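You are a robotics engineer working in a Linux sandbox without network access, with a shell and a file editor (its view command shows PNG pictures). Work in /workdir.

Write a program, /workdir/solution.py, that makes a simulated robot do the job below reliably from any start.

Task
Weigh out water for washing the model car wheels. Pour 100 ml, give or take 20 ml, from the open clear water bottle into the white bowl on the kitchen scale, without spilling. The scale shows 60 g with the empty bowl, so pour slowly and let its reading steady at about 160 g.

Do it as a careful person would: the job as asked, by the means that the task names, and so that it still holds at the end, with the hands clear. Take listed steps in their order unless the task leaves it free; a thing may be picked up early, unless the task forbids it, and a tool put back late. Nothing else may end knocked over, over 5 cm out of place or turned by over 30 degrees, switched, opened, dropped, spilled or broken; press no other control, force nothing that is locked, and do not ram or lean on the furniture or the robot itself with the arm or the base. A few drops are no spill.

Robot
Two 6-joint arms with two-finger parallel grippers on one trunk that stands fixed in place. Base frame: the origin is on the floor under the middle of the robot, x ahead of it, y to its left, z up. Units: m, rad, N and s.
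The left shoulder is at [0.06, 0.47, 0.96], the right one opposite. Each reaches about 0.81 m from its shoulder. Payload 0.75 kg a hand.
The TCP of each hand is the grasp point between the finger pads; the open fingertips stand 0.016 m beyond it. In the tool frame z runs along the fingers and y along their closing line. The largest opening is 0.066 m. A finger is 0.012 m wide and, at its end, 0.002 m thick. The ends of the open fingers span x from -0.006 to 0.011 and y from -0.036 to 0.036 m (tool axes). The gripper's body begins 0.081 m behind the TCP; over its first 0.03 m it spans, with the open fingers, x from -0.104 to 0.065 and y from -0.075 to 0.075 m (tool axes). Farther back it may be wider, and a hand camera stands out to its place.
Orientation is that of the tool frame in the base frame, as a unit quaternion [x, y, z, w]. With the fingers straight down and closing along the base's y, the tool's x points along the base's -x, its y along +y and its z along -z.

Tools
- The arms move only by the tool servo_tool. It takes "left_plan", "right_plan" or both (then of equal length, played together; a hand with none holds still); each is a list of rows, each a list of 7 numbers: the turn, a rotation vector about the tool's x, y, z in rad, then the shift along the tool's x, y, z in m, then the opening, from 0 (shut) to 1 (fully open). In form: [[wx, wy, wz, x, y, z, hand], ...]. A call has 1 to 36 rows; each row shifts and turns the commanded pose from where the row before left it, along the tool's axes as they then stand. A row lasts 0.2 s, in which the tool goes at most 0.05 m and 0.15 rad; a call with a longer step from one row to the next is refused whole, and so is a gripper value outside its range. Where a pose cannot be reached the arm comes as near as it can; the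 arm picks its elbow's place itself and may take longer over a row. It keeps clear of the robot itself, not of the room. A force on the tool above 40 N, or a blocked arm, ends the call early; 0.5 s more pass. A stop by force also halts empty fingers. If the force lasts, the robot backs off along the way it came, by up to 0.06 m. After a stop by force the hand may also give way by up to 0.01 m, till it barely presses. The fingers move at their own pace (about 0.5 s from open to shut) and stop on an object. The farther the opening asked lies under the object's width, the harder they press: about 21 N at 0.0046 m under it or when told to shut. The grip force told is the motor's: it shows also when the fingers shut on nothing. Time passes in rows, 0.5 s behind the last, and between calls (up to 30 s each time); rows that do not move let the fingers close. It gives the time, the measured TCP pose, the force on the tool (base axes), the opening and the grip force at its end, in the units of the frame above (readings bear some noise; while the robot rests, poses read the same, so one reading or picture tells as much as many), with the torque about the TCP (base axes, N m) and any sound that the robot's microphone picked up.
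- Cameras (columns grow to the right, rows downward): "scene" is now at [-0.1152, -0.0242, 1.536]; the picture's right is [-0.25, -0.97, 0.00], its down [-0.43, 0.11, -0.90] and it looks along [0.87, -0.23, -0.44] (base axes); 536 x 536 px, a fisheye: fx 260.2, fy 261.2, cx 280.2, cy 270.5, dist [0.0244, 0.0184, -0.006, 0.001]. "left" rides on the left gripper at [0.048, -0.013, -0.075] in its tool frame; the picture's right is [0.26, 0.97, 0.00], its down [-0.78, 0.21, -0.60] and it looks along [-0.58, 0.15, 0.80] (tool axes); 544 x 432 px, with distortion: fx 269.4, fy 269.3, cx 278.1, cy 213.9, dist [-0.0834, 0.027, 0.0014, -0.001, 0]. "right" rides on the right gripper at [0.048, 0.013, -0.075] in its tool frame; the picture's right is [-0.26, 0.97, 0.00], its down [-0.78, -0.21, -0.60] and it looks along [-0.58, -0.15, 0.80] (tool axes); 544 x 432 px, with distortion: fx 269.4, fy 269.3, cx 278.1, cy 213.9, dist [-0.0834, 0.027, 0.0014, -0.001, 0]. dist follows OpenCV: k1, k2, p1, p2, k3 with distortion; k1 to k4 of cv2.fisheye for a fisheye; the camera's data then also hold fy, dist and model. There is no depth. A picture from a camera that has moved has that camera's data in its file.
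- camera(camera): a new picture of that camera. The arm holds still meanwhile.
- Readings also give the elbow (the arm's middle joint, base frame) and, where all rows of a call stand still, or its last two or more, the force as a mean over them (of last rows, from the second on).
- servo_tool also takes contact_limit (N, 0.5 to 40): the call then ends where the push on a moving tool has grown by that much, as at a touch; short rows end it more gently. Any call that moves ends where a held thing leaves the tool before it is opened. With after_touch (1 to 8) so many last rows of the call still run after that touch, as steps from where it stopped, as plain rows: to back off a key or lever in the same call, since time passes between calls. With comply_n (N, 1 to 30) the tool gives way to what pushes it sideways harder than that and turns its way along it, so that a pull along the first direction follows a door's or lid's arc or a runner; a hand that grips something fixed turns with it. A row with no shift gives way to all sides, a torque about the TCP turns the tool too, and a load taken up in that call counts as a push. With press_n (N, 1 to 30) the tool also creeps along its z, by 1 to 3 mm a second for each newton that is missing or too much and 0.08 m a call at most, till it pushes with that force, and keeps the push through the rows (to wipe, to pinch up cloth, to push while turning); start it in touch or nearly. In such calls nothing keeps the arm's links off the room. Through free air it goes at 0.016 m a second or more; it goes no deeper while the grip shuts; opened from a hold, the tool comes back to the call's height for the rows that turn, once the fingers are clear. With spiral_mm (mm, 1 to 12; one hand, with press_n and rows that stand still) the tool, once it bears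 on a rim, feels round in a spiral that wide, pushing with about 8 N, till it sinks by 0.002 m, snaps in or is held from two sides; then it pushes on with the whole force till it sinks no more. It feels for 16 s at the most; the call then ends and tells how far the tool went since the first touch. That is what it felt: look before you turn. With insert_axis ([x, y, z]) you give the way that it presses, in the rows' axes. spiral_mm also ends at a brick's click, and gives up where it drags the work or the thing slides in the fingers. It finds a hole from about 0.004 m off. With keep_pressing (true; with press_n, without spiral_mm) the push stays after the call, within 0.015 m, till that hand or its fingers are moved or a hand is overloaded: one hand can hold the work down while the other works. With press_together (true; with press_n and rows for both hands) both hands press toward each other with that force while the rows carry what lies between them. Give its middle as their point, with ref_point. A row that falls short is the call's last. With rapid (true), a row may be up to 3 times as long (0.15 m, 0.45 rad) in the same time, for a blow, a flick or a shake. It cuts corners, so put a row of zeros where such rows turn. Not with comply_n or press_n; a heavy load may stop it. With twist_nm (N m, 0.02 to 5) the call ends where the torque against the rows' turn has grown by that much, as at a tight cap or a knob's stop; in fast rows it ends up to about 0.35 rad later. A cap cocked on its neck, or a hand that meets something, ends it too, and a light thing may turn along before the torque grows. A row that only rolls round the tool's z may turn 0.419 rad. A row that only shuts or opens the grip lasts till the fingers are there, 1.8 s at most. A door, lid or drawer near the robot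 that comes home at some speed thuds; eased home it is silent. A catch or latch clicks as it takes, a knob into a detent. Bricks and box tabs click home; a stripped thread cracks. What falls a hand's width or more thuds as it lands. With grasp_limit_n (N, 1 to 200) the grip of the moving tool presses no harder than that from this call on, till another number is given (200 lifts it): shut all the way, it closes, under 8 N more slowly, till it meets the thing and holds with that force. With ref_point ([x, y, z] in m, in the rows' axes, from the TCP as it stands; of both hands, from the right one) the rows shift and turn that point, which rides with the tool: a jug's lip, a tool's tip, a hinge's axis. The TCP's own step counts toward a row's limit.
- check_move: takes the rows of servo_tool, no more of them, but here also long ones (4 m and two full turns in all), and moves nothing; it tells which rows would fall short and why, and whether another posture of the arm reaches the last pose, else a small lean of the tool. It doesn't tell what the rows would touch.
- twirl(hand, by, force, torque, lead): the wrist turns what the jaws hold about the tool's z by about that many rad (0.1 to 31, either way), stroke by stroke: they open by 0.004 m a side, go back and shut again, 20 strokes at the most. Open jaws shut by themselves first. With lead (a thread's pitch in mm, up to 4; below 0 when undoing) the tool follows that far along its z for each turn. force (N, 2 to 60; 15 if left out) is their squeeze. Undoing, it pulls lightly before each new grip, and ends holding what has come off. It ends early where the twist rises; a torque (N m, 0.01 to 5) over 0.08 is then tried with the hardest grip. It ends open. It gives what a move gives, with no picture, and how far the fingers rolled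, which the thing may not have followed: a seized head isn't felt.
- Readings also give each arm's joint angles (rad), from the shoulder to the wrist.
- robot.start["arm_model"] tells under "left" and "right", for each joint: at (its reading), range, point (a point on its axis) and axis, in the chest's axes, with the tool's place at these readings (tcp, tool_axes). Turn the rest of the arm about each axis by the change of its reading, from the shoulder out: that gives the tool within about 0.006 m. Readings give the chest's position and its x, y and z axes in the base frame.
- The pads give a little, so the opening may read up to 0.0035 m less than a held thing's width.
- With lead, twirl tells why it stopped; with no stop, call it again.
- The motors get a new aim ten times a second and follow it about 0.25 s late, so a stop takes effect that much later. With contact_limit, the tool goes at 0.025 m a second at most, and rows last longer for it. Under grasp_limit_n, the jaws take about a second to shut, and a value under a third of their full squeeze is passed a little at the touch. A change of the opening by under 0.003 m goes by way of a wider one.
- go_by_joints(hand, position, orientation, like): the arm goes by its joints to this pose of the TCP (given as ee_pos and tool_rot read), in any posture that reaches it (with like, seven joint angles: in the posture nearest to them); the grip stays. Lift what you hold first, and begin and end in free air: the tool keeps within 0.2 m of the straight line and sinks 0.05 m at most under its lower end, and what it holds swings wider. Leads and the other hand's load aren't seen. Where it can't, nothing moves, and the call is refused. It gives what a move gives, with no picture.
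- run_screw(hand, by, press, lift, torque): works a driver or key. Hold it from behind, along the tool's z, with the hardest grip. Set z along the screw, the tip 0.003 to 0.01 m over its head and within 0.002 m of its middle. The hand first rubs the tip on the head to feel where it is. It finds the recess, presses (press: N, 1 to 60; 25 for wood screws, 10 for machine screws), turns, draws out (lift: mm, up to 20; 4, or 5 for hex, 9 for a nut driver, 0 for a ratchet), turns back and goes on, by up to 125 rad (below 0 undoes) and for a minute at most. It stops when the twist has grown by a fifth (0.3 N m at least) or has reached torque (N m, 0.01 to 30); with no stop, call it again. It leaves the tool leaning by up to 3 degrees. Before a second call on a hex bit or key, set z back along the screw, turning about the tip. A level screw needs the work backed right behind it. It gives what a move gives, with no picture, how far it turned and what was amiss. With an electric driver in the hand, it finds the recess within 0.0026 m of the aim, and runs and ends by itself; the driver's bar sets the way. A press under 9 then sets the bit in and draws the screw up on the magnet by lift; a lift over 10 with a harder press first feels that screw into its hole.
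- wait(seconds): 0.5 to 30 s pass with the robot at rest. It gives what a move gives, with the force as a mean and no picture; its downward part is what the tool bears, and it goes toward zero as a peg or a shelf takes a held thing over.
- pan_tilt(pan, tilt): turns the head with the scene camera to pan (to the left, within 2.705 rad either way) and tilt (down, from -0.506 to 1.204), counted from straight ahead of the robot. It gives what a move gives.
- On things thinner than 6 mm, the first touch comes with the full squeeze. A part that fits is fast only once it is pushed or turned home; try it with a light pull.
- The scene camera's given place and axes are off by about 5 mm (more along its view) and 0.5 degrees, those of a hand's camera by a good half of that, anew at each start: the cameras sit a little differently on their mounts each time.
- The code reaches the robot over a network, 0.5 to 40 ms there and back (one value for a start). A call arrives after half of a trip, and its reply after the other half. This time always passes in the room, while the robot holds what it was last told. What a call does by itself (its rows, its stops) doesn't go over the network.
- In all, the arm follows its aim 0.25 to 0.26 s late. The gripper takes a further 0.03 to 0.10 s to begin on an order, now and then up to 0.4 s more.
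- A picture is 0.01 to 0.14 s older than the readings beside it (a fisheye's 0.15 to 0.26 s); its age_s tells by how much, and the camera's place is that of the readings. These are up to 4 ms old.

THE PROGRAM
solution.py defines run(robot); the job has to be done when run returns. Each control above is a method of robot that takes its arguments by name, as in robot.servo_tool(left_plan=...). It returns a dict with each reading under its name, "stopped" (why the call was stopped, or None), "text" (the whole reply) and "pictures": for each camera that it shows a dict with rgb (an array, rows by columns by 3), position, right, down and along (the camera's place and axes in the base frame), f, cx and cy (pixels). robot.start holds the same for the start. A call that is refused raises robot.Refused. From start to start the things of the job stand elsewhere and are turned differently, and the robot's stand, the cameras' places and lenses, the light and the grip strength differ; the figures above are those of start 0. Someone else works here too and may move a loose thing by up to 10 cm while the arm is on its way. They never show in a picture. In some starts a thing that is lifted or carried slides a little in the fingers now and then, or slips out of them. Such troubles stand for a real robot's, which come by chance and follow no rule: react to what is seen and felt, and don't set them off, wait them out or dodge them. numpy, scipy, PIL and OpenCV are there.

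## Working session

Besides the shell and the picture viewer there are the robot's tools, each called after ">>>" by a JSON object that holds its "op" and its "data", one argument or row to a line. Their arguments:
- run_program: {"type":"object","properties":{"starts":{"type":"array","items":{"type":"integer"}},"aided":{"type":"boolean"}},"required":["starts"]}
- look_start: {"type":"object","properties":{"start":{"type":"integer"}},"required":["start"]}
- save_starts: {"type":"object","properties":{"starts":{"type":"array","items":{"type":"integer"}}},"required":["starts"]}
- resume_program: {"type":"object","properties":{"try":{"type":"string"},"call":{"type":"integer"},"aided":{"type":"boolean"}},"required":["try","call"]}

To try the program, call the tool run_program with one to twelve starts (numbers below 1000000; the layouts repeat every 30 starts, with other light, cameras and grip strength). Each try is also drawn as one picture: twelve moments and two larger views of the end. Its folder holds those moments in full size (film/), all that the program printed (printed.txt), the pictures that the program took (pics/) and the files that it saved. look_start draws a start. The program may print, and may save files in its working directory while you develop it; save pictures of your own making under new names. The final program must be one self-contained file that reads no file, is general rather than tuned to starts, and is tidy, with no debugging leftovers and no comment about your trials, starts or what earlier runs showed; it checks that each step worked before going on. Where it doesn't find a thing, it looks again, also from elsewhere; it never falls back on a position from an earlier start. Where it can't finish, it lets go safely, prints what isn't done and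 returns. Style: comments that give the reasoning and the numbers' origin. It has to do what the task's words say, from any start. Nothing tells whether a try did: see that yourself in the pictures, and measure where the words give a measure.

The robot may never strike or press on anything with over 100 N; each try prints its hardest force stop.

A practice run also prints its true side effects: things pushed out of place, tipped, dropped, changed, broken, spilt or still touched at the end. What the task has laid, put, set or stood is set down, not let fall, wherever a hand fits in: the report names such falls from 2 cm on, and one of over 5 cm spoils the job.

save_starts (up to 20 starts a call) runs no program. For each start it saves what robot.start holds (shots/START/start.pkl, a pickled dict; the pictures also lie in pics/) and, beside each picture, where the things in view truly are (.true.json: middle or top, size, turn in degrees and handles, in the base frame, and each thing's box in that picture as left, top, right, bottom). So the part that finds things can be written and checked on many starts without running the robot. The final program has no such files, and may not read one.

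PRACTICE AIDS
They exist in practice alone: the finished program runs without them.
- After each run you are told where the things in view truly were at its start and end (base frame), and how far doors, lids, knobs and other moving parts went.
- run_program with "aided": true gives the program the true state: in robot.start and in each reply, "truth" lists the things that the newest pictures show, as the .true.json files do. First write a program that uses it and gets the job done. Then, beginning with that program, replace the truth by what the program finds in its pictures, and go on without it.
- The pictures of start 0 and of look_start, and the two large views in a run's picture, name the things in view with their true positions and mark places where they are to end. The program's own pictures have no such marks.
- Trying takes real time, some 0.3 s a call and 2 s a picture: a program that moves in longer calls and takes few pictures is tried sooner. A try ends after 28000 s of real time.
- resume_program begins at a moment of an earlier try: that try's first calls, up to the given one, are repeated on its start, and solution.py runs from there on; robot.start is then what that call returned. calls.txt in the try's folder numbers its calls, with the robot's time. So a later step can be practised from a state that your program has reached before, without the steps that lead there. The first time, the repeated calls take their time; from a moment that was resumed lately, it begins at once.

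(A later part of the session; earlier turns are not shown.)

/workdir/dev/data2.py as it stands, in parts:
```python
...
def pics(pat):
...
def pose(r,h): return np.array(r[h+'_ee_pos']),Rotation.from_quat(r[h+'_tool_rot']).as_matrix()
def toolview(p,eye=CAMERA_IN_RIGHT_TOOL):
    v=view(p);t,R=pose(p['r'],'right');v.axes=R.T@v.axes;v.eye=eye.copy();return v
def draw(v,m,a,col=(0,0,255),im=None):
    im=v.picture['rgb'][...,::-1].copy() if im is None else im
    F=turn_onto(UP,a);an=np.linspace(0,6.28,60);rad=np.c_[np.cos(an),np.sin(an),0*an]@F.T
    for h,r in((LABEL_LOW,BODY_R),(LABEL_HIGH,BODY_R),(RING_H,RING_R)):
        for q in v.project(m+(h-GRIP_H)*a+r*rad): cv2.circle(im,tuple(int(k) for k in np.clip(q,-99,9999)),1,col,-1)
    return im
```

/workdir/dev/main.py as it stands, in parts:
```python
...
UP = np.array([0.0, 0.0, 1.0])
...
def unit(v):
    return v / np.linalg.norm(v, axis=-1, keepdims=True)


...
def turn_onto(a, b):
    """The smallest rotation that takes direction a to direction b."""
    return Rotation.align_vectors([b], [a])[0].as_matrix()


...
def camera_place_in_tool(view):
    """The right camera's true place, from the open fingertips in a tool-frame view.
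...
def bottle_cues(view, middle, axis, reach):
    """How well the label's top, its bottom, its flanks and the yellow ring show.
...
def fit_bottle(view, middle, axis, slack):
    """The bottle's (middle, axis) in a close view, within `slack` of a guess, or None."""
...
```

```bash
cd /workdir/dev; cat part2.py; cat dbg.py
```

```text
# -------------------------------------------------------------------- motion

class Arm:
    """One arm. Its joints stick, so it is steered by what it reads, not by what it was told."""

    def __init__(self, robot, side, readings):
        self.robot, self.side, self.readings = robot, side, readings
        self.shut = False

    @property
    def place(self):
        return np.array(self.readings[f"{self.side}_ee_pos"])

    @property
    def axes(self):
        return Rotation.from_quat(self.readings[f"{self.side}_tool_rot"]).as_matrix()

    @property
    def opening(self):
        return self.readings[f"{self.side}_opening"]

    def play(self, rows):
        for i in range(0, len(rows), 36):
            plan = [[*map(float, row), 0.0 if self.shut else 1.0] for row in rows[i:i + 36]]
            self.readings.update(self.robot.servo_tool(**{f"{self.side}_plan": plan}))
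            if self.readings["stopped"]:
                break

    def grip(self, shut):
        self.shut = shut
        self.play(np.zeros((3, 6)))

    def nudge(self, shift=(0, 0, 0), rotvec=(0, 0, 0), speed=0.1, spin=0.3):
        """Move the aim by a shift (base axes) and a turn (tool axes), in rows of 0.2 s."""
        count = int(max(np.linalg.norm(shift) / speed, np.linalg.norm(rotvec) / spin) / 0.2) + 1
        shift, rotvec = np.divide(shift, count), np.divide(rotvec, count)
        self.play([[*rotvec, *(shift @ self.axes @ turn(k * rotvec))] for k in range(count)])

    def head_for(self, place, axes, **pace):
        self.nudge(place - self.place, Rotation.from_matrix(self.axes.T @ axes).as_rotvec(), **pace)

    def move_to(self, place, axes, **pace):
        """Go there, and again by what is left over, which takes up the joints' play."""
        for _ in range(4):
            self.head_for(place, axes, **pace)
            if np.linalg.norm(place - self.place) < 0.005:
                return
        if np.linalg.norm(place - self.place) > 0.025:
            raise Trouble(f"the {self.side} hand does not get to {place.round(3)}")

    def go_by_joints(self, place, axes, like):
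        self.readings.update(self.robot.go_by_joints(
            hand=self.side, position=list(place), like=like,
            orientation=Rotation.from_matrix(axes).as_quat().tolist()))
        self.move_to(place, axes)


def pose_error(sightings):
    """The turn from the right hand's read axes to its true ones.

    A sighting is the hand's (place, axes) and the bottle's (middle, axis) in the tool
    frame. The bottle stands upright, which tells the hand's tilt; and it stands
    still, so its seeming drift to the side as the hand comes nearer tells the yaw.
    """
    tilt = turn_onto(unit(sum(axes @ axis for _, axes, _, axis in sightings)), UP)
    sideways = sightings[-1][1][:, 1]
    drift = np.array([(place + tilt @ axes @ middle) @ sideways for place, axes, middle, _ in sightings])
    gaps = np.array([middle[2] for _, _, middle, _ in sightings])
    gaps -= gaps.mean()
    # Damped by (0.001 m of noise / 0.05 rad of likely yaw) squared.
    return turn([0, 0, -(gaps @ drift) / (gaps @ gaps + 0.0004)]) @ tilt


def approach_heading(bottle, bowl):
    """As straight from the shoulder as the bowl lets the hand (0.075 to each side) come."""
    def room(heading):
        path = bottle - np.linspace(0.05, 0.3, 11)[:, None] * facing(heading)[:, 2]
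        return min(np.linalg.norm((path - bowl)[:, :2], axis=1).min() - RIM_R - 0.075, 0.015)

    return max(heading_from_shoulder(bottle) + np.radians([0, 8, -8, 16, -16, 24, -24]), key=room)


class Job:
    """The steps of the job, and what has been found out so far.

    The bowl is kept in the head camera's coordinates. The bottle's home is kept in
    the right arm's, which differ from them by `offset`.
    """

    def __init__(self, robot):
        self.robot = robot
        self.readings = dict(robot.start)
        self.left, self.right = Arm(robot, "left", self.readings), Arm(robot, "right", self.readings)
        self.camera_axes = self.right.axes.T @ View(robot.start["pictures"]["right"]).axes
        self.camera_place = CAMERA_IN_RIGHT_TOOL
        self.error, self.offset = np.eye(3), np.zeros(3)
        self.bowl = self.heading = self.pour_heading = None
        self.home = None  # where the bottle's middle was, and the hand's heading, when first taken
        self.held = None  # the bottle's (middle, axis) in the tool frame
        self.held_opening = self.anchor = self.display = self.empty_grams = None
        self.near_bottle = self.poured = False

    # ---- looking

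    def look(self, camera):
        return View(self.robot.camera(camera=camera)["pictures"][camera])

    def look_from_right_hand(self):
        view = self.look("right")
        view.eye, view.axes = self.camera_place, self.camera_axes
        return view

    def look_from_left_hand(self):
        """The left camera's view, with its pose set right by the bowl's rim."""
        view = self.look("left")
        centre, level = self.anchor
        view.eye, view.axes = self.bowl + level @ (view.eye - centre), level @ view.axes
        return view

    def wait(self, seconds):
        self.readings.update(self.robot.wait(seconds=seconds))

    def get_ready(self):
        """Both hands to where the head camera sees past them, the right one held level."""
        self.robot.pan_tilt(pan=HEAD[0], tilt=HEAD[1])
        self.left.go_by_joints(*LEFT_REST, like=LEFT_POSTURE)
        self.right.go_by_joints(*RIGHT_REST, like=RIGHT_POSTURE)
        for _ in range(2):
            place = camera_place_in_tool(self.look_from_right_hand())
            if place is not None:
                self.camera_place = place
                return
            self.right.nudge(0.04 * UP)
        raise Trouble("the right camera does not show the fingertips")

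    def overviews(self):
        """Views of the workplace, each from another place, for as long as one is asked for."""
        yield self.look("scene")
        for side in (1, -1):
            self.robot.pan_tilt(pan=HEAD[0] + 0.35 * side, tilt=HEAD[1] - 0.15)
            self.left.move_to(LEFT_REST[0] + [-0.04, 0.05 * side, 0], LEFT_REST[1])
            yield self.look("scene")
            yield self.look("left")

    def find_things(self):
        """Find the bowl, and give the middle of the standing bottle."""
        for view in self.overviews():
            bowl, bottles = spot_bowl(view), spot_bottle(view)
            if bowl is not None and bottles:
                self.bowl = bowl
                return bottles[0]
        raise Trouble("the bowl and an upright bottle are not to be seen")

    # ---- taking the bottle

    def aim_for(self, middle, gap):
        """The pose to read when the bottle's middle lies `gap` ahead of the level hand."""
        axes = facing(self.heading)
        return middle - gap * axes[:, 2], self.error.T @ axes

    def approach(self, bottle):
        """Bring the open fingers round the bottle; False if it is not where it was seen."""
        hand = self.right
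        self.heading, self.error = approach_heading(bottle, self.bowl), np.eye(3)
        place, axes = self.aim_for(bottle, APPROACH[0][0])
        hand.move_to(place + 0.015 * UP, axes)  # high, as the hand may hang lower than it reads
        self.near_bottle = True
        sightings, middle, stage, tries = [], bottle, 0, 0
        while tries < 6:
            true_axes = self.error @ hand.axes
            expected = (middle - hand.place) @ true_axes
            seen = fit_bottle(self.look_from_right_hand(), expected, UP @ true_axes,
                              0.018 if sightings else 0.06)
            if seen is None or (sightings and np.linalg.norm(seen[0] - expected) > 0.015):
                return False
            sightings.append((hand.place, hand.axes, *seen))
            self.error = pose_error(sightings)
            middle = hand.place + self.error @ hand.axes @ seen[0]
            if stage == 0:
                # Only if the bottle has not moved do the two cameras' places belong together.
                if not any(np.linalg.norm(again - bottle) < 0.012 for again in spot_bottle(self.look("scene"))):
                    return False
                self.offset = middle - bottle
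            gap, side_play, height_play = APPROACH[stage]
            low, aside, ahead = seen[0]
            lined_up = abs(aside) < side_play * (1 + tries / 4) and abs(low) < height_play
            if lined_up and (gap > 0 or ahead < 0.003):
                stage, tries = stage + 1, 0
            else:
                tries += 1
            if stage == len(APPROACH):
                return True
            place, axes = self.aim_for(middle, APPROACH[stage][0])
            if APPROACH[stage][0] > 0.05:
                hand.head_for(place, axes)
            else:
                # Close in, turns and needless changes of height would only shake the aim.
                shift = place - hand.place
                shift[2] *= abs(shift[2]) > 0.004
                hand.nudge(shift, speed=0.025)
        return False

    def withdraw(self):
        """Open fingers straight back from the bottle, a little upward, as the arm sags on its way in."""
        if self.near_bottle:
            back = -(self.error @ self.right.axes)[:, 2]
            self.right.nudge(0.04 * back + 0.012 * UP, speed=0.03)
            self.right.nudge(0.09 * back + 0.012 * UP)
            self.near_bottle = False

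    def take_bottle(self):
        for _ in range(5):
            self.rest()
            if self.approach(self.find_things()):
                self.right.grip(shut=True)
                if self.right.opening > HELD_OPENING:
                    self.held = np.zeros(3), np.array([-1.0, 0, 0])
                    self.see_hold()
                    self.home = self.home or (self.held_middle(), self.heading)
                    return
                self.right.grip(shut=False)
            self.withdraw()
        raise Trouble("the bottle could not be taken")

    def held_middle(self):
        return self.right.place + self.error @ self.right.axes @ self.held[0]

    def held_axis(self):
        return self.error @ self.right.axes @ self.held[1]

    def see_hold(self):
        """See how the bottle lies in the fingers now."""
        self.held_opening = self.right.opening
        if self.held_opening < HELD_OPENING:
            # The label is out of view, but the opening tells how far up the shoulder the
            # pads are: it starts 0.043 above them and narrows by 1 mm in every 1.9.
            slide = min(0.043 + 1.9 * (0.0595 - self.held_opening), RING_H - GRIP_H)
            self.held = -slide * self.held[1], self.held[1]
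            return
        view = self.look_from_right_hand()
        self.held = fit_bottle(view, *self.held, 0.015) or fit_bottle(view, *self.held, 0.045) or self.held

    def check_hold(self, look=True):
        """Raise Slipped if the pads have left the bottle's body, or its foot may be dragging."""
        if self.right.opening < self.held_opening - 0.003:
            raise Slipped
        if look:
            before = self.held[0]
            self.see_hold()
            if np.linalg.norm(self.held[0] - before) > 0.018:
                raise Slipped

    def fit_to_pour(self):
        """Small slides are allowed for in the aim; after larger ones the grip is in doubt."""
        (low, _, ahead), axis = self.held
        return abs(low) < 0.018 and abs(ahead) < 0.01 and abs(axis[2]) < np.sin(np.radians(12))

    # ---- the scale

    def watch_scale(self):
        """Put the left camera where it sees both the bowl and the display."""
        for change in ([0, 0, 0], [0, 0, 0], [-0.03, -0.02, 0.02], [-0.02, 0.03, 0.04]):
            self.left.move_to(self.bowl + WATCH_PLACE + change, WATCH_AXES)
            rim = fit_bowl(self.look("left"), self.bowl)
            if rim is None:
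                continue
            if np.linalg.norm((rim[0] - self.bowl)[:2]) > 0.04:  # more than the cameras disagree
                self.bowl = at_height(rim[0], RIM_Z)
                continue
            self.anchor = rim[0], turn_onto(rim[1], UP)
            self.display = find_display(self.look_from_left_hand(), self.bowl)
            if self.display is not None:
                return
        raise Trouble("the scale's display cannot be read")

    def grams_in(self, view):
        grams, match = read_display(view, self.display)
        return grams if match > 0.75 else None  # good readings match by over 0.9

    def steady_grams(self):
        """The scale's reading once it has stayed the same for a second."""
        before = None
        for _ in range(10):
            grams = self.grams_in(self.look_from_left_hand())
            if grams is None:
                self.watch_scale()
            elif before is not None and abs(grams - before) <= 1:
                return grams
            else:
                self.wait(0.5)
            before = grams
        raise Trouble("the scale's reading does not steady")

    # ---- carrying and pouring

    def carry(self, middle, axes):
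        """Bring the bottle's middle to a place and the hand to these (true) axes.

        It goes in strides, each of which checks the hold and mends the height. When the
        shoulder joint changes direction, the hand would else stray by 0.025 up or down.
        """
        hand = self.right
        start, start_axes = self.held_middle(), self.error @ hand.axes
        rotvec = Rotation.from_matrix(start_axes.T @ axes).as_rotvec()
        strides = int(max(np.linalg.norm(middle - start) / 0.02, np.linalg.norm(rotvec) / 0.12)) + 1
        lag = np.zeros(3)
        for k in range(1, strides + 5):
            part = min(k / strides, 1)
            next_axes = start_axes @ turn(part * rotvec)
            place = start + part * (middle - start) - next_axes @ self.held[0]
            hand.head_for(place, self.error.T @ next_axes, speed=0.05)
            self.check_hold()
            lag += place - hand.place
            # The joints' play explains a lag of 0.035; beyond that, something is in the way.
            if np.linalg.norm(lag) > 0.055 or (part == 1 and np.linalg.norm(middle - self.held_middle()) < 0.004):
                break

    def aloft(self, place):
        return at_height(place, self.home[0][2] + LIFT)

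    def lift(self):
        self.carry(self.aloft(self.held_middle()), self.error @ self.right.axes)

    def beside_bowl(self, heading):
        """The place for the bottle's middle from which it tips to the left into the bowl."""
        return self.aloft(self.bowl + self.offset - (BOTTLE_H - GRIP_H + MOUTH_SHORT) * facing(heading)[:, 1])

    def bring_to_bowl(self):
        # Turned to the right of the arm's line, so that the bottle's foot swings out
        # towards the table's front edge and not into what stands at the back.
        self.pour_heading = heading_from_shoulder(self.beside_bowl(self.heading)) - np.radians(12)
        place = self.beside_bowl(self.pour_heading)
        self.carry(place, facing(self.pour_heading))
        if np.linalg.norm(place - self.held_middle()) > 0.015:
            raise Trouble("the arm does not get the bottle to the bowl")

    def tilt(self):
        """How far the hand is rolled to the left, towards the bowl."""
        axes = self.error @ self.right.axes
        return np.arctan2(-axes[2, 1], -axes[2, 0])

    def roll_to(self, tilt):
        """Roll the wrist alone, which leaves the other joints where they have settled."""
        self.right.nudge(rotvec=[0, 0, self.tilt() - tilt])

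    def mouth_miss(self, view, slack):
        """How far the mouth is from where it should be at this tilt, or None if unseen."""
        reach = (RING_H - GRIP_H) * self.held_axis()
        ring = fit_ring(view, self.held_middle() - self.offset + reach, self.held_axis(), slack)
        if ring is None:
            return None
        return ring + self.offset - self.held_middle() - reach

    def aim_mouth(self):
        """With the bottle tipped too little to pour, see that the mouth is over the bowl."""
        self.roll_to(DRY_TILT)
        self.check_hold()
        self.mouth_miss(self.look_from_left_hand(), 0.045)

    def pour_up_to(self, goal):
        """Tip in small steps, no faster than the scale can follow, and tip back at the goal."""
        log = []
        while True:
            view = self.look_from_left_hand()
            grams = self.grams_in(view)
            if len(log) % 4 == 0: self.mouth_miss(view, 0.03)
            if grams is None or (log and grams < log[-1][1] - 5):
                break
            log.append((self.readings["t"], grams))
            then, earlier = log[max(len(log) - 3, 0)]
            flow = (grams - earlier) / max(log[-1][0] - then, 0.5)
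            if grams + 0.5 * flow >= goal:  # half a second passes till the flow stops
                break
            if self.tilt() > MAX_TILT:
                raise Trouble("no more water comes out of the bottle")
            # Near level, one degree more lets out 19 ml within some 2 s.
            if grams <= log[0][1] + 1:
                step = 3 if self.tilt() < np.radians(76) else 0.7
            else:
                step = 0.35 if flow < np.clip((goal - grams) / 5, 1.5, 5) else 0
            self.right.nudge(rotvec=[0, 0, -np.radians(step)])
            self.check_hold(look=False)
        self.roll_to(DRY_TILT)
        self.check_hold()

    def pour(self):
        """Pour till the scale is steady within a third of the tolerance, or the grip is in doubt."""
        goal = self.empty_grams + POUR_GRAMS
        for _ in range(6):
            self.poured = self.steady_grams() > goal - POUR_TOLERANCE / 3
            if self.poured or not self.fit_to_pour():
                return
            self.aim_mouth()
            self.pour_up_to(goal)
        raise Trouble("the pouring was broken off again and again")

    # ---- putting the bottle back

    def put_back(self):
        """Stand the held bottle where it was taken, turned as it was, and let go."""
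        stand, heading = self.home
        if abs(self.tilt()) > np.radians(10):
            self.roll_to(min(self.tilt(), DRY_TILT))
            # A bottle that has slid towards its foot needs more room to swing upright.
            room = self.aloft(stand)[2] + self.held[0][0] - self.right.place[2]
            if room > 0.005:
                self.carry(self.held_middle() + room * UP, self.error @ self.right.axes)
            self.roll_to(0)
            self.check_hold()
        self.lift()
        axes = facing(heading)
        self.carry(self.aloft(stand), turn_onto(axes @ self.held[1], UP) @ axes)
        # At the height at which it was taken, the table bears the bottle again; 2 mm make sure.
        self.carry(stand - 0.002 * UP, turn_onto(axes @ self.held[1], UP) @ axes)
        self.release()

    def release(self):
        self.right.grip(shut=False)
        self.held = None
        self.withdraw()

    def let_go(self):
        """After a slip or other trouble: open, but only over a bottle that stands or is gone."""
        for _ in range(3):
            if self.right.opening < 2 * MOUTH_R - 0.004:
                break
            self.see_hold()
            if self.held_middle()[2] < self.home[0][2] + SAG and self.held_axis()[2] > np.cos(np.radians(15)):
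                break
            try:
                return self.put_back()
            except Slipped:
                pass
        self.release()

    def rest(self):
        for arm, (place, axes) in ((self.right, RIGHT_REST), (self.left, LEFT_REST)):
            if np.linalg.norm(arm.place - place) > 0.01:
                arm.move_to(place, axes)

    def do(self):
        self.get_ready()
        for _ in range(6):
            self.take_bottle()
            try:
                self.watch_scale()
                if self.empty_grams is None:
                    self.empty_grams = self.steady_grams()
                if not self.poured:
                    self.lift()
                    self.bring_to_bowl()
                    self.pour()
                self.put_back()
            except Slipped:
                self.let_go()
                continue
            if self.poured:
                break
        self.right.move_to(*RIGHT_REST)
        print("scale", self.steady_grams())
        self.rest()


def run(robot):
    Job(robot).do()


# ======================= DEBUG TAIL =======================
import pickle
np.set_printoptions(precision=1, suppress=True, linewidth=220)
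_LOG = []; _T = {}
class _Proxy:
    def __init__(s, robot): s.r = robot; s.start = robot.start; s.Refused = robot.Refused; s.rec('start', robot.start, {})
    def rec(s, tag, r, kw):
        for t in r.get('truth', []):
            n = t['name']
            if n in _T and n != 'water bottle' and np.linalg.norm(np.subtract(t['centre'], _T[n]['centre'])) > 0.003: print('MOVED', len(_LOG), n, _T[n]['centre'], t['centre'])
            _T[n] = t
        q = {k: v for k, v in r.items() if k not in ('pictures', 'arm_model')}
        q['pictures'] = {c: {k: v for k, v in p.items() if k != 'rgb'} for c, p in r.get('pictures', {}).items()}
        _LOG.append((tag, kw, q))
        if r.get('stopped'): print('STOPPED', len(_LOG) - 1, tag, r['stopped'])
        if 'heard' in r.get('text', '').lower() or 'sound' in r.get('text', '').lower() or 'thud' in r.get('text', '').lower(): print('SOUND', len(_LOG) - 1, [l for l in r['text'].splitlines() if any(w in l.lower() for w in ('heard', 'sound', 'thud'))])
        return r
    def __getattr__(s, n):
        return lambda **kw: s.rec(n, getattr(s.r, n)(**kw), kw)
def _tb():
    return np.array(_T['water bottle']['centre']) * 1000 if 'water bottle' in _T else None
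def _wrap(name, show):
    f = getattr(Job, name)
    def g(self, *a, **k):
        out = None
        try:
            out = f(self, *a, **k); return out
        except BaseException as e:
            out = repr(e); raise
        finally:
            try: print(f'{len(_LOG)-1:3d} t={self.readings["t"]:5.1f} {name}', *(show(self, out) if not isinstance(out, str) else [out]))
            except Exception as e: print(name, 'dbg', repr(e))
    setattr(Job, name, g)
_wrap('get_ready', lambda s, o: [(s.camera_place - CAMERA_IN_RIGHT_TOOL) * 1000])
_wrap('find_things', lambda s, o: [o * 1000, 'true', _tb(), 'bowl', s.bowl * 1000])
_wrap('approach', lambda s, o: [o, 'heading', np.degrees(s.heading).round(), 'err', np.degrees(Rotation.from_matrix(s.error).as_rotvec()), 'offset', s.offset * 1000, 'true', _tb()])
_wrap('carry', lambda s, o: [s.held[0] * 1000, np.degrees(s.held[1][1:]), 'open', s.right.opening, 'mid', (s.held_middle() - s.offset) * 1000, 'true', _tb(), 'F', np.array(s.readings['right_contact_force'])])
def _miss(s, o):
    if 'wash bowl' not in _T: return [None if o is None else o * 1000]
    true = _tb() - 6.5 * s.held_axis() - at_height(np.array(_T['wash bowl']['centre']), RIM_Z) * 1000
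    return [np.degrees(s.tilt()).round(), None if o is None else o * 1000, 'true miss', true - (s.held_middle() - s.offset - s.bowl) * 1000]
_wrap('mouth_miss', _miss)
_wrap('let_go', lambda s, o: [_tb()])
_wrap('put_back', lambda s, o: [_tb()])
_gi = Job.grams_in; _G = []
def _g(s, v):
    o = _gi(s, v); _G.append(f'{np.degrees(s.tilt()):.1f}:{o}'); return o
Job.grams_in = _g
def _flush(s, o):
    t = ' '.join(_G); _G.clear(); return [t]
_wrap('steady_grams', lambda s, o: [o])
_wrap('pour_up_to', _flush)
_fb = fit_bottle
def fit_bottle(view, middle, axis, slack):
    o = _fb(view, middle, axis, slack)
    if o is None or (slack != 0.06 and np.linalg.norm(o[0] - middle) > 0.004) or angle_between(o[1], axis) > 0.05: print('   ', len(_LOG) - 1, 'fit', middle * 1000, '->', o and (o[0] * 1000, np.degrees(o[1][1:])), 'true', _tb())
    return o
VERBOSE = True
_run = run
def run(robot):
    try: _run(_Proxy(robot))
    finally: pickle.dump(_LOG, open('log2.pkl', 'wb'))
```

```bash
cd /workdir; ls; ls -d */ | head -50; cat dev/lg.py dev/data2.py dev/t21.py dev/t22.py dev/t20.py dev/t19.py; nproc
```

```text
dev
pics
runs
shots
solution.py
start0
tab.py
dev/
pics/
runs/
shots/
start0/
import pickle,sys,glob,numpy as np
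from scipy.spatial.transform import Rotation as Rot
np.set_printoptions(precision=1,suppress=True,linewidth=220)
def load(pat): return pickle.load(open(sorted(glob.glob('/workdir/runs/'+pat))[-1]+'/log2.pkl','rb'))
if __name__=='__main__':
    L=load(sys.argv[1]);a,b=int(sys.argv[2]),int(sys.argv[3])
    for i,(tag,kw,r) in enumerate(L):
        if a<=i<=b:
            tb=[np.array(t['centre'])*1000 for t in r.get('truth',[]) if t['name']=='water bottle']
            if 'right_ee_pos' in r:
                R=Rot.from_quat(r['right_tool_rot']).as_matrix();pl=np.array(kw.get('right_plan',[[0]*7]))
                print(i,tag[:5],'L' if 'left_plan' in kw else '',r['t'],'cmd',R@pl[:,3:6].sum(0)*1000,'read',np.array(r['right_ee_pos'])*1000,'roll',np.degrees(np.arctan2(-R[2,1],-R[2,0])).round(1),'F',np.array(r['right_contact_force']),r['right_opening'],r['right_grip_force'],*tb,r['stopped'] or '')
            else: print(i,kw.get('camera'),*tb)
from main import *
from lg import load
import glob,os,pickle
np.set_printoptions(precision=1,suppress=True,linewidth=200)
def pics(pat):
    d=sorted(glob.glob('/workdir/runs/'+pat))[-1];L=load(pat)
    F={c:sorted(glob.glob(f'{d}/pics/*_{c}.png')) for c in('left','right','scene')};k={c:0 for c in F};out=[];last=None;T={}
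    for i,(tag,kw,r) in enumerate(L):
        if 'right_ee_pos' in r: last=r
        for t in r.get('truth',[]): T[t['name']]=t
        for c,p in r.get('pictures',{}).items():
            if k[c]>=len(F[c]): continue
            out.append(dict(i=i,cam=c,file=F[c][k[c]],meta=p,r=last,T=dict(T)));k[c]+=1
    return out
def view(p): return View(dict(p['meta'],rgb=np.ascontiguousarray(cv2.imread(p['file'])[...,::-1])))
def pose(r,h): return np.array(r[h+'_ee_pos']),Rotation.from_quat(r[h+'_tool_rot']).as_matrix()
def toolview(p,eye=CAMERA_IN_RIGHT_TOOL):
    v=view(p);t,R=pose(p['r'],'right');v.axes=R.T@v.axes;v.eye=eye.copy();return v
def draw(v,m,a,col=(0,0,255),im=None):
    im=v.picture['rgb'][...,::-1].copy() if im is None else im
    F=turn_onto(UP,a);an=np.linspace(0,6.28,60);rad=np.c_[np.cos(an),np.sin(an),0*an]@F.T
    for h,r in((LABEL_LOW,BODY_R),(LABEL_HIGH,BODY_R),(RING_H,RING_R)):
        for q in v.project(m+(h-GRIP_H)*a+r*rad): cv2.circle(im,tuple(int(k) for k in np.clip(q,-99,9999)),1,col,-1)
    return im
from data2 import *
import sys
for s in sys.argv[1:]:
    P=[p for p in pics(s) if p['cam']=='right'];eye=camera_place_in_tool(toolview(P[1]));L=load(s);print(s)
    for p in P[2:14]:
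        if p['r']['right_opening']<0.062: break
        t,R=pose(p['r'],'right');B=np.array(p['T']['water bottle']['centre']);B[2]=0.9
        f=fit_bottle(toolview(p,eye),R.T@(B-t),R.T@UP,0.075)
        pl=np.array(L[p['i']-1][1].get('right_plan',[[0]*7])).sum(0)
        print(p['i'],'cmd',pl[3:6]*1000,np.degrees(pl[:3]),'fit',f and (f[0]*1000,np.degrees(f[1][1:])),'read',R.T@(B-t)*1000,np.degrees((R.T@UP)[1:]),B*1000,p['T']['water bottle']['yaw'])
from data2 import *
# ring check offline
for s in('0','201','202','203'):
    P=pics('010*start'+s);Ls=[p for p in P if p['cam']=='left'][1:]
    W=at_height(np.array(Ls[5]['T']['wash bowl']['centre']),RIM_Z);out=[]
    Ls=[p for p in Ls if p['r']['right_opening']<0.062]
    c,nr=fit_bowl(view(Ls[-45]),W);F=turn_onto(nr,UP)
    for p in Ls[-34:-4:4]:
        v=view(p);v.eye=W+F@(v.eye-c);v.axes=F@v.axes;t,R=pose(p['r'],'right')
        E=turn(np.radians({'0':[.7,.4,-.7],'201':[2.6,2.5,-1.3],'202':[-5.4,-4.2,7.8],'203':[-2.9,-1.2,2.3]}[s]))
        a=E@R@unit(np.array([-1,0,{'0':-.058,'201':.029,'202':-.025,'203':-.028}[s]]));ring=np.array(p['T']['water bottle']['centre'])+(RING_H-0.1065)*a
        f=fit_ring(v,ring,a,0.04)
        if f is not None:
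            ray=unit(ring-v.eye);d=f-ring;out.append(((d@ray*1000).round(),((d-ray*(d@ray))*1000).round()))
    print(s,out)
from data2 import *
import data,main,sys
def cands(view):
    def score(places):
        cues = bottle_cues(view, at_height(places, TABLE_Z + GRIP_H), np.tile(UP, (len(places), 1)), 1.0)
        return np.prod(np.clip(cues[:, 1:] + [0.03, 0, 0.03], 0, 1), axis=1)
    steps = span(0.32, 0.004)
    return ranked([climb(score, place, [0.003] * 2, 5, 100) for place in peaks(score, grid(steps, steps) + WORKPLACE, 0.03, 4)])
out=[]
def one(n,v,B):
    c=cands(v);t=[(q,p) for p,q in c if np.linalg.norm(p-B[:2])<0.03];f=[q for p,q in c if np.linalg.norm(p-B[:2])>=0.03]
    out.append((t[0][0]*1000 if t else 0,max(f)*1000,*((t[0][1]-B[:2])*1000 if t else (0,0))))
for n,P,L in data.runs('007_*'):
    for tag,p,r,T in [p for p in P if p[0]=='scene'][:3:2]: one(n,View(p),np.array(T['water bottle']['centre']))
for s in('0','201','202','203'):
    for p in [p for p in pics('010*start'+s) if p['cam']=='scene'][1:]: one(s,view(p),np.array(p['T']['water bottle']['centre']))
o=np.array(out);print('true',np.sort(o[:,0]));print('false',np.sort(o[:,1])[::-1][:8],'ratio',np.sort(o[:,0]/o[:,1])[:5],o[:,2:].mean(0),o[:,2:].std(0))
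from t18 import *
import inspect,sys
src=inspect.getsource(main.bottle_cues)
def variant(**k):
    s=src
    for a,b in k['r']: assert a in s;s=s.replace(a,b)
    ns=dict(vars(main));exec(s,ns);return ns['bottle_cues']
V={'base':[], 'top.04':[("soft(top, 0.1)","soft(top, 0.04)")],'top.02':[("soft(top, 0.1)","soft(top, 0.02)")],
 'top.04 fl.15':[("soft(top, 0.1)","soft(top, 0.04)"),("soft(flanks, 0.3)","soft(flanks, 0.15)")],
 'top.04 fl.6':[("soft(top, 0.1)","soft(top, 0.04)"),("soft(flanks, 0.3)","soft(flanks, 0.6)")],
 'top.03 low.06':[("soft(top, 0.1)","soft(top, 0.03)"),("soft(low, 0.15)","soft(low, 0.06)")],
}
rng=np.random.default_rng(0)
for name,r in V.items():
    cues=variant(r=r);M=[];C=[]
    for n,v,f in S[::2]+[s for s in S[1::2] if s[0].startswith('201')]:
        sc=lambda reach:(lambda x:cues(v,x[:,:3],ax(x),reach).sum(1))
        x,q=climb(sc(1.5),x0(f),[0.001]*3+[0.02]*2,8);worst=0;C.append(cues(v,x[None,:3],ax(x[None]),1.5)[0])
        for d in ([-5,-1,6],[-9,0,10],[5,0,-5],[8,0,0],[-8,0,0],[0,0,7]):
            y,p=climb(sc(1.5),x+np.r_[np.array(d)/1000,0,0],[0.0015]*3+[0.04]*2,7)
            if np.linalg.norm(y[:3]-x[:3])>0.003: worst=max(worst,p)
        M.append((round(float(q-worst),2),n))
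    print(name,sorted(M)[:6],np.min(C,0)*100,np.mean(C,0)*100)
2
```

```bash
cd /workdir; ls runs | tail -30; ls runs/010*203* runs/010*203*/film; cd dev; time python3 t21.py '010*start203' '010*start202'
```

```text
003_start0
004_start0
005_start0
006_start0
007_start120
007_start121
007_start122
007_start123
007_start124
007_start125
007_start126
007_start127
007_start128
007_start129
007_start130
007_start131
008_start0
009_start0
010_start0
010_start201
010_start202
010_start203
runs/010_start203:
calls.txt
film
film.png
log2.pkl
pics
printed.txt
solution.py

runs/010_start203/film:
00_0s.png
01_8s.png
02_18s.png
03_30s.png
04_42s.png
05_53s.png
06_64s.png
07_76s.png
08_86s.png
09_97s.png
10_109s.png
11_117s.png
010*start203
10 cmd [10.1  4.8  1.5] [-0.3  1.   0.7] fit (array([ 16.7, -21.5, 154.4]), array([-2.3, -0.9])) read [ 17.2  -1.8 157.8] [0.2 0.3] [ 644. -107.  900.] 151.0
13 cmd [ 19.  -22.5  43.6] [ 0.1 -1.5  2.3] fit (array([ -1.1,  -1.7, 109.6]), array([-0.3,  1.2])) read [  0.9  16.5 114.2] [2.7 1.5] [ 644. -107.  900.] 151.0
15 cmd [-0.9  2.1 50.1] [ 2.   0.3 -0.1] fit (array([-1.5,  4.1, 59.8]), array([-0.3,  1.1])) read [ 0.2 20.4 63.7] [2.9 1.2] [ 644. -107.  900.] 151.0
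17 cmd [ 0.8  5.2 25.7] [0. 0. 0.] fit (array([-2.4, -0.2, 33.2]), array([-0.8,  0.9])) read [-0.9 15.3 37.1] [2.4 1.1] [ 644. -107.  900.] 151.0
19 cmd [ 0.4  1.  19.2] [0. 0. 0.] fit (array([-3.1, -0.7, 13.6]), array([-0.9,  0.7])) read [-1.3 13.8 17.4] [2.4 1. ] [ 644. -107.  900.] 151.0
21 cmd [ 0.2 -0.  13.6] [0. 0. 0.] fit (array([-3.1, -1.2,  3.6]), array([-0.5,  0.7])) read [-1.4 13.2  7.3] [2.5 1. ] [ 647. -106.  900.] 159.0
23 cmd [ 0.  -1.   3.8] [0. 0. 0.] fit (array([-2.6, -1.6,  1. ]), array([-0.7,  0.6])) read [-0.9 13.4  5.3] [2.4 1. ] [ 648. -105.  900.] 162.0
010*start202
10 cmd [7.8 0.1 2.4] [-0.2  0.8  0.1] fit (array([ 30.3, -65.8, 169. ]), array([-4.9,  1. ])) read [ 16.5  -3.8 175.4] [0.1 0.3] [ 623. -169.  900.] -78.0
13 cmd [ 20.2 -68.1  59.6] [0.2 0.7 4.7] fit (array([-12.6,   3.8, 129.1]), array([-1.1, -3.4])) read [ -3.7  61.1 114.5] [ 4.9 -0.7] [ 623. -169.  900.] -78.0
15 cmd [-3.2 17.7 52.6] [ 6.3 -0.2  0.6] fit (array([-8.3,  7.9, 71.1]), array([-1.2, -2.5])) read [-0.6 57.1 57. ] [ 5.4 -1. ] [ 623. -169.  900.] -78.0
17 cmd [ 0.   8.7 -1. ] [1.3 0.1 0.4] fit (array([-9.7, -2.5, 67.9]), array([-0.4, -1.9])) read [-4.  49.4 56.7] [ 5.7 -1.7] [ 623. -169.  900.] -78.0
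19 cmd [-0.4  3.5 25.1] [0. 0. 0.] fit (array([-8. , -1.9, 43.4]), array([-0.9, -2.9])) read [-0.4 44.4 31.2] [ 5.7 -1.5] [ 623. -169.  900.] -78.0
21 cmd [-0.1 -1.3  0. ] [0. 0. 0.] fit (array([-7.9, -1.7, 42.7]), array([-0.8, -2.5])) read [-0.3 44.3 30.8] [ 5.8 -1.5] [ 623. -169.  900.] -78.0
23 cmd [-0.1 -1.4 -0.2] [0. 0. 0.] fit (array([-7.7, -0.8, 42.6]), array([-1.1, -2.5])) read [-0.6 45.4 30.8] [ 5.4 -1.4] [ 623. -169.  900.] -78.0
25 cmd [-0.3  2.2 19.1] [0. 0. 0.] fit (array([-8.2, -1. , 22. ]), array([-1.1, -2. ])) read [-0.2 43.4 12.4] [ 5.7 -1.5] [ 623. -169.  900.] -78.0
27 cmd [-0.2  1.9 14.8] [0. 0. 0.] fit (array([-0.2,  0.1,  0.1]), array([-1.8, -0.1])) read [ 0.3 41.8 -2.2] [ 5.7 -1.5] [ 623. -169.  900.] -78.0
real	0m10.887s
user	0m10.973s
sys	0m0.104s
```

```bash
cd /workdir; head -40 runs/010_start202/printed.txt | cut -c1-260; echo; head -30 runs/010_start203/printed.txt | grep -v MOVED | cut -c1-260
```

```text
  6 t=  8.0 get_ready [  2.7  -1.7 -10.6]
  7 t=  8.0 find_things [ 626.  -165.6  900. ] true [ 623. -169.  906.] bowl [586.5  55.5 879. ]
    10 fit [ 16.6  -2.2 179.7] -> (array([ 30.2, -65.8, 169.1]), array([-4.7,  0.7])) true [ 623. -169.  906.]
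    13 fit [ -1.1  -3.5 108.3] -> (array([ -4.5,   3.2, 114.2]), array([-1.2, -0.3])) true [ 623. -169.  906.]
MOVED 26 white-spoked wheel [1.027, -0.203, 0.804] [1.059, -0.171, 0.804]
MOVED 26 white-spoked wheel [1.059, -0.171, 0.804] [1.056, -0.231, 0.804]
MOVED 27 white-spoked wheel [1.056, -0.231, 0.804] [1.027, -0.203, 0.804]
MOVED 27 white-spoked wheel [1.027, -0.203, 0.804] [1.059, -0.171, 0.804]
MOVED 27 white-spoked wheel [1.059, -0.171, 0.804] [1.056, -0.231, 0.804]
 27 t= 25.4 approach True heading 28.0 err [-5.4 -4.2  7.8] offset [ 22.3 -62.7  -6.8] true [ 623. -169.  906.]
MOVED 28 white-spoked wheel [1.056, -0.231, 0.804] [1.027, -0.203, 0.804]
MOVED 28 white-spoked wheel [1.027, -0.203, 0.804] [1.059, -0.171, 0.804]
MOVED 28 white-spoked wheel [1.059, -0.171, 0.804] [1.056, -0.231, 0.804]
MOVED 29 white-spoked wheel [1.056, -0.231, 0.804] [1.027, -0.203, 0.804]
MOVED 29 white-spoked wheel [1.027, -0.203, 0.804] [1.059, -0.171, 0.804]
MOVED 29 white-spoked wheel [1.059, -0.171, 0.804] [1.056, -0.231, 0.804]
MOVED 30 white-spoked wheel [1.056, -0.231, 0.804] [1.027, -0.203, 0.804]
MOVED 30 white-spoked wheel [1.027, -0.203, 0.804] [1.059, -0.171, 0.804]
MOVED 30 white-spoked wheel [1.059, -0.171, 0.804] [1.056, -0.231, 0.804]
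MOVED 31 white-spoked wheel [1.056, -0.231, 0.804] [1.027, -0.203, 0.804]
MOVED 31 white-spoked wheel [1.027, -0.203, 0.804] [1.059, -0.171, 0.804]
MOVED 31 white-spoked wheel [1.059, -0.171, 0.804] [1.056, -0.231, 0.804]
 36 t= 32.8 steady_grams 60
 42 t= 37.1 carry [-0.5 -0.2  0.9] [-1.6 -1.5] open 0.0588 mid [ 619.  -145.4  936.7] true [ 624. -171.  940.] F [  8.3   4.2 -12.1]
 50 t= 43.2 carry [-0.4 -0.2  0.8] [-1.6 -1.4] open 0.0588 mid [626.1 -72.7 938.9] true [ 633. -102.  948.] F [-13.7 -10.8   3.7]
 53 t= 44.9 steady_grams 60
 56 t= 48.7 mouth_miss 54.0 None true miss [  9.6 -21.9   2.6]
 57 t= 48.7 mouth_miss 54.0 None true miss [  9.6 -21.9   2.6]
 65 t= 53.2 mouth_miss 66.0 None true miss [  9.9 -22.1   2.1]
 73 t= 56.6 mouth_miss 78.0 [ 37.7 -31.4  -9.6] true miss [ 10.2 -21.8   1.8]
 81 t= 60.0 mouth_miss 81.0 [ 32.8 -28.8  -6.1] true miss [ 10.4 -22.    2.6]
 89 t= 63.3 mouth_miss 84.0 [ 33.4 -28.8  -7.5] true miss [ 10.5 -21.8   2.3]
 97 t= 66.6 mouth_miss 87.0 [ 36.6 -30.7  -9.8] true miss [  9.5 -22.    2.2]
105 t= 69.9 mouth_miss 87.0 [ 34.4 -29.6  -8.7] true miss [ 10.4 -22.2   2.1]
113 t= 73.3 mouth_miss 87.0 [ 34.8 -29.6  -9.1] true miss [ 10.4 -22.2   2.4]
121 t= 76.6 mouth_miss 88.0 [ 34.8 -29.2  -8.8] true miss [ 10.3 -22.2   2.7]
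129 t= 80.0 mouth_miss 89.0 [ 35.2 -29.1  -9.3] true miss [ 10.2 -22.    2.1]
137 t= 83.4 mouth_miss 89.0 [ 34.7 -28.8  -9.1] true miss [  9.3 -21.9   2.4]
145 t= 86.7 mouth_miss 90.0 [ 34.3 -28.6  -9.1] true miss [  9.5 -22.1   2.8]
151 t= 91.3 pour_up_to 0.9:60 0.9:60 0.2:60 0.2:60 54.2:60 57.0:60 60.2:60 63.3:60 66.4:60 69.4:60 72.1:60 75.3:60 78.5:60 79.0:60 80.0:60 80.5:60 81.3:60 81.6:60 82.6:60 83.0:60 84.0:60 84.4:60 85.5:60 86.0:64 86.9:74 86.9:84 86.9:90 86.9:95 86.9:99 86.9:102 

  6 t=  8.0 get_ready [-0.3  0.4 -3.5]
  7 t=  8.0 find_things [662.1 -94.3 900. ] true [ 644. -107.  906.] bowl [599.1  63.  879. ]
    10 fit [ 17.3  -0.7 179.9] -> (array([ 15.7, -21.8, 154.2]), array([-2.3, -1.5])) true [ 644. -107.  906.]
 23 t= 22.9 approach True heading 32.0 err [-2.9 -1.2  2.3] offset [-10.6 -32.4  -2.4] true [ 648. -105.  907.]
 32 t= 30.3 steady_grams 60
 38 t= 35.0 carry [-3.3  0.4  1.9] [-0.2 -1.6] open 0.0584 mid [662.8 -85.2 936.6] true [ 648. -104.  939.] F [ 16.4  11.1 -13.3]
 50 t= 42.8 carry [-3.3  0.3  1.9] [-0.2 -1.6] open 0.0583 mid [647.7 -62.9 941.5] true [633. -82. 945.] F [-7.1 -4.6  3.6]
 53 t= 44.4 steady_grams 60
 56 t= 48.2 mouth_miss 54.0 [ 24.4 -20.   -6.6] true miss [ 1.7 -3.3 -1.4]
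 57 t= 48.2 mouth_miss 54.0 [ 23.5 -19.5  -6.4] true miss [ 1.7 -3.3 -1.4]
 65 t= 52.5 mouth_miss 67.0 [ 22.8 -17.8  -7.5] true miss [ 1.2 -4.1 -2. ]
 73 t= 56.0 mouth_miss 79.0 [ 18.8 -14.6  -8. ] true miss [ 1.9 -4.3 -1. ]
 81 t= 59.2 mouth_miss 81.0 [ 20.9 -15.4  -9.5] true miss [ 1.  -3.4 -1.8]
 89 t= 62.6 mouth_miss 84.0 [ 21.1 -15.6 -10.7] true miss [ 1.6 -3.4 -1.2]
 97 t= 65.8 mouth_miss 87.0 [ 20.4 -14.8 -10.6] true miss [ 1.7 -4.  -1. ]
105 t= 69.0 mouth_miss 87.0 [ 18.  -13.6  -9.4] true miss [ 1.9 -4.2 -1.5]
113 t= 72.3 mouth_miss 88.0 [ 19.6 -14.5 -10.5] true miss [ 1.9 -4.2 -0.8]
121 t= 75.6 mouth_miss 88.0 [ 19.8 -14.5 -10.4] true miss [ 1.7 -4.3 -1.6]
129 t= 78.8 mouth_miss 90.0 [ 20.1 -14.8 -11.4] true miss [ 1.7 -4.3 -1.2]
137 t= 82.0 mouth_miss 90.0 [ 18.4 -13.9 -10.4] true miss [ 0.8 -4.3 -0.9]
141 t= 85.7 pour_up_to 0.5:60 0.5:60 0.2:60 0.2:60 54.3:60 57.3:60 60.8:60 63.3:60 66.5:60 69.4:60 72.6:60 75.8:60 78.8:60 79.1:60 80.1:60 80.8:60 81.4:60 82.1:60 82.9:60 83.6:60 84.3:60 85.1:60 85.9:60 86.8:64 86.8:75 86.8:81 86.9:86 86.9:90 86.9:93 87.1:96 8
144 t= 87.4 steady_grams 155
149 t= 93.1 carry [-3.3  0.3  1.9] [-0.2 -1.6] open 0.0584 mid [648.4 -64.5 935.8] true [634. -83. 940.] F [ 8.   6.3 -5.6]
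157 t= 98.8 carry [-0.4  0.2  0.6] [-0.1 -3. ] open 0.0585 mid [665.  -87.5 939.1] true [ 650. -107.  941.] F [  1.2  -0.2 -12.4]
163 t=103.7 carry [-0.3  0.3  0.5] [-0.1 -2.9] open 0.0585 mid [664.2 -84.  904.1] true [ 649. -103.  907.] F [-16.4 -10.2   5.4]
166 t=109.2 put_back [ 649. -103.  906.]
171 t=113.8 steady_grams 155
scale 155
```

View /workdir/runs/010_start202/film.png

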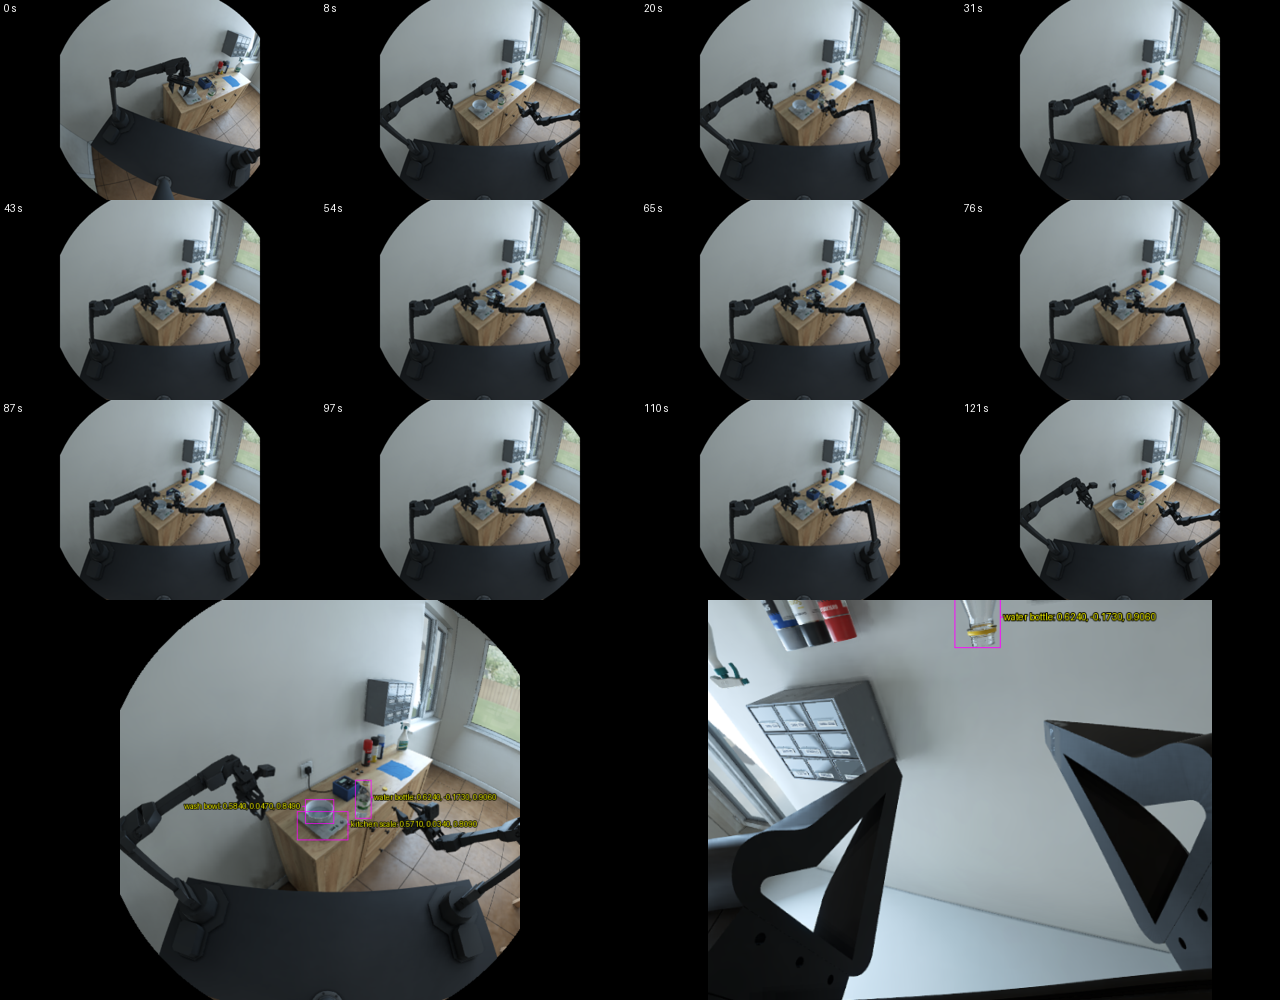

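```bash
cd /workdir/dev; cat > t23.py <<'E'
from data2 import *
import sys
def ax(x): 
    return unit(np.column_stack([x[:,3:],np.ones(len(x))])@turn_onto(UP,np.array([-1.,0,0])).T)
F=turn_onto(UP,np.array([-1.,0,0]))
def x0(f): a=F.T@f[1];return np.r_[f[0],a[:2]/a[2]]
s='010*start202'
P=[p for p in pics(s) if p['cam']=='right'];eye=camera_place_in_tool(toolview(P[1]));ims=[]
for p in P[3:11]:
    t,R=pose(p['r'],'right');B=np.array(p['T']['water bottle']['centre']);B[2]=0.9;v=toolview(p,eye)
    f=fit_bottle(v,R.T@(B-t),R.T@UP,0.075)
    g=fit_bottle(v,f[0]+[0.008,0,-0.01],np.array([-1.,0,0]),0.005)
    c=lambda f:bottle_cues(v,f[0][None],f[1][None],1.5)[0]
    print(p['i'],f[0]*1000,np.degrees(f[1][1:]),c(f)*100,c(f).sum().round(2),'|',g and (g[0]*1000,np.degrees(g[1][1:]),c(g)*100,c(g).sum().round(2)))
    im=draw(v,*f);
    if g: im=draw(v,*g,(0,255,255),im)
    ims.append(im)
cv2.imwrite('/workdir/pics/a.png',np.vstack([np.hstack(ims[0:2]),np.hstack(ims[4:8:3])]))
E
python3 t23.py
```

```text
13 [-12.6   3.8 129.1] [-1.1 -3.4] [54.6 38.  33.1 38.7] 1.64 | (array([ -4.5,   2.9, 113.7]), array([-1.3, -0.2]), array([56.1, 48. , 57.4, 39.1], dtype=float32), np.float32(2.01))
15 [-8.3  7.9 71.1] [-1.2 -2.5] [60.  40.9 24.2 41.1] 1.66 | (array([-0.6,  7.3, 59.9]), array([-1.6,  0.2]), array([59.1, 56.5, 57.1, 42.9], dtype=float32), np.float32(2.16))
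17 [-9.7 -2.5 67.9] [-0.4 -1.9] [38.9 39.8 36.9 42.8] 1.58 | (array([-2.7, -0.3, 59. ]), array([-1.2, -0.2]), array([60.5, 54.8, 60.2, 42.7], dtype=float32), np.float32(2.18))
19 [-8.  -1.9 43.4] [-0.9 -2.9] [58.3 43.  32.7 38.2] 1.72 | (array([ 0.2, -1.8, 33.5]), array([-1.3, -0. ]), array([59.2, 55.7, 64.3, 41. ], dtype=float32), np.float32(2.2))
21 [-7.9 -1.7 42.7] [-0.8 -2.5] [56.7 44.3 39.6 38.8] 1.79 | (array([ 0.1, -1.5, 33.3]), array([-1.2, -0. ]), array([58.9, 56. , 65.6, 43.1], dtype=float32), np.float32(2.24))
23 [-7.7 -0.8 42.6] [-1.1 -2.5] [55.9 43.1 34.4 39.4] 1.73 | (array([ 0.4, -0.6, 33. ]), array([-1.6,  0.1]), array([59.2, 56. , 65.6, 43. ], dtype=float32), np.float32(2.24))
25 [-8.2 -1.  22. ] [-1.1 -2. ] [47.8 42.2 37.  39. ] 1.66 | (array([-0.5, -0.3, 14.7]), array([-1.6, -0.1]), array([55.8, 58.4, 69.1, 41.1], dtype=float32), np.float32(2.24))
27 [-0.2  0.1  0.1] [-1.8 -0.1] [47.3 57.9 66.4 39.2] 2.11 | (array([-0.2,  0.1,  0.1]), array([-1.8, -0. ]), array([47.5, 58.1, 66.3, 39. ], dtype=float32), np.float32(2.11))
```

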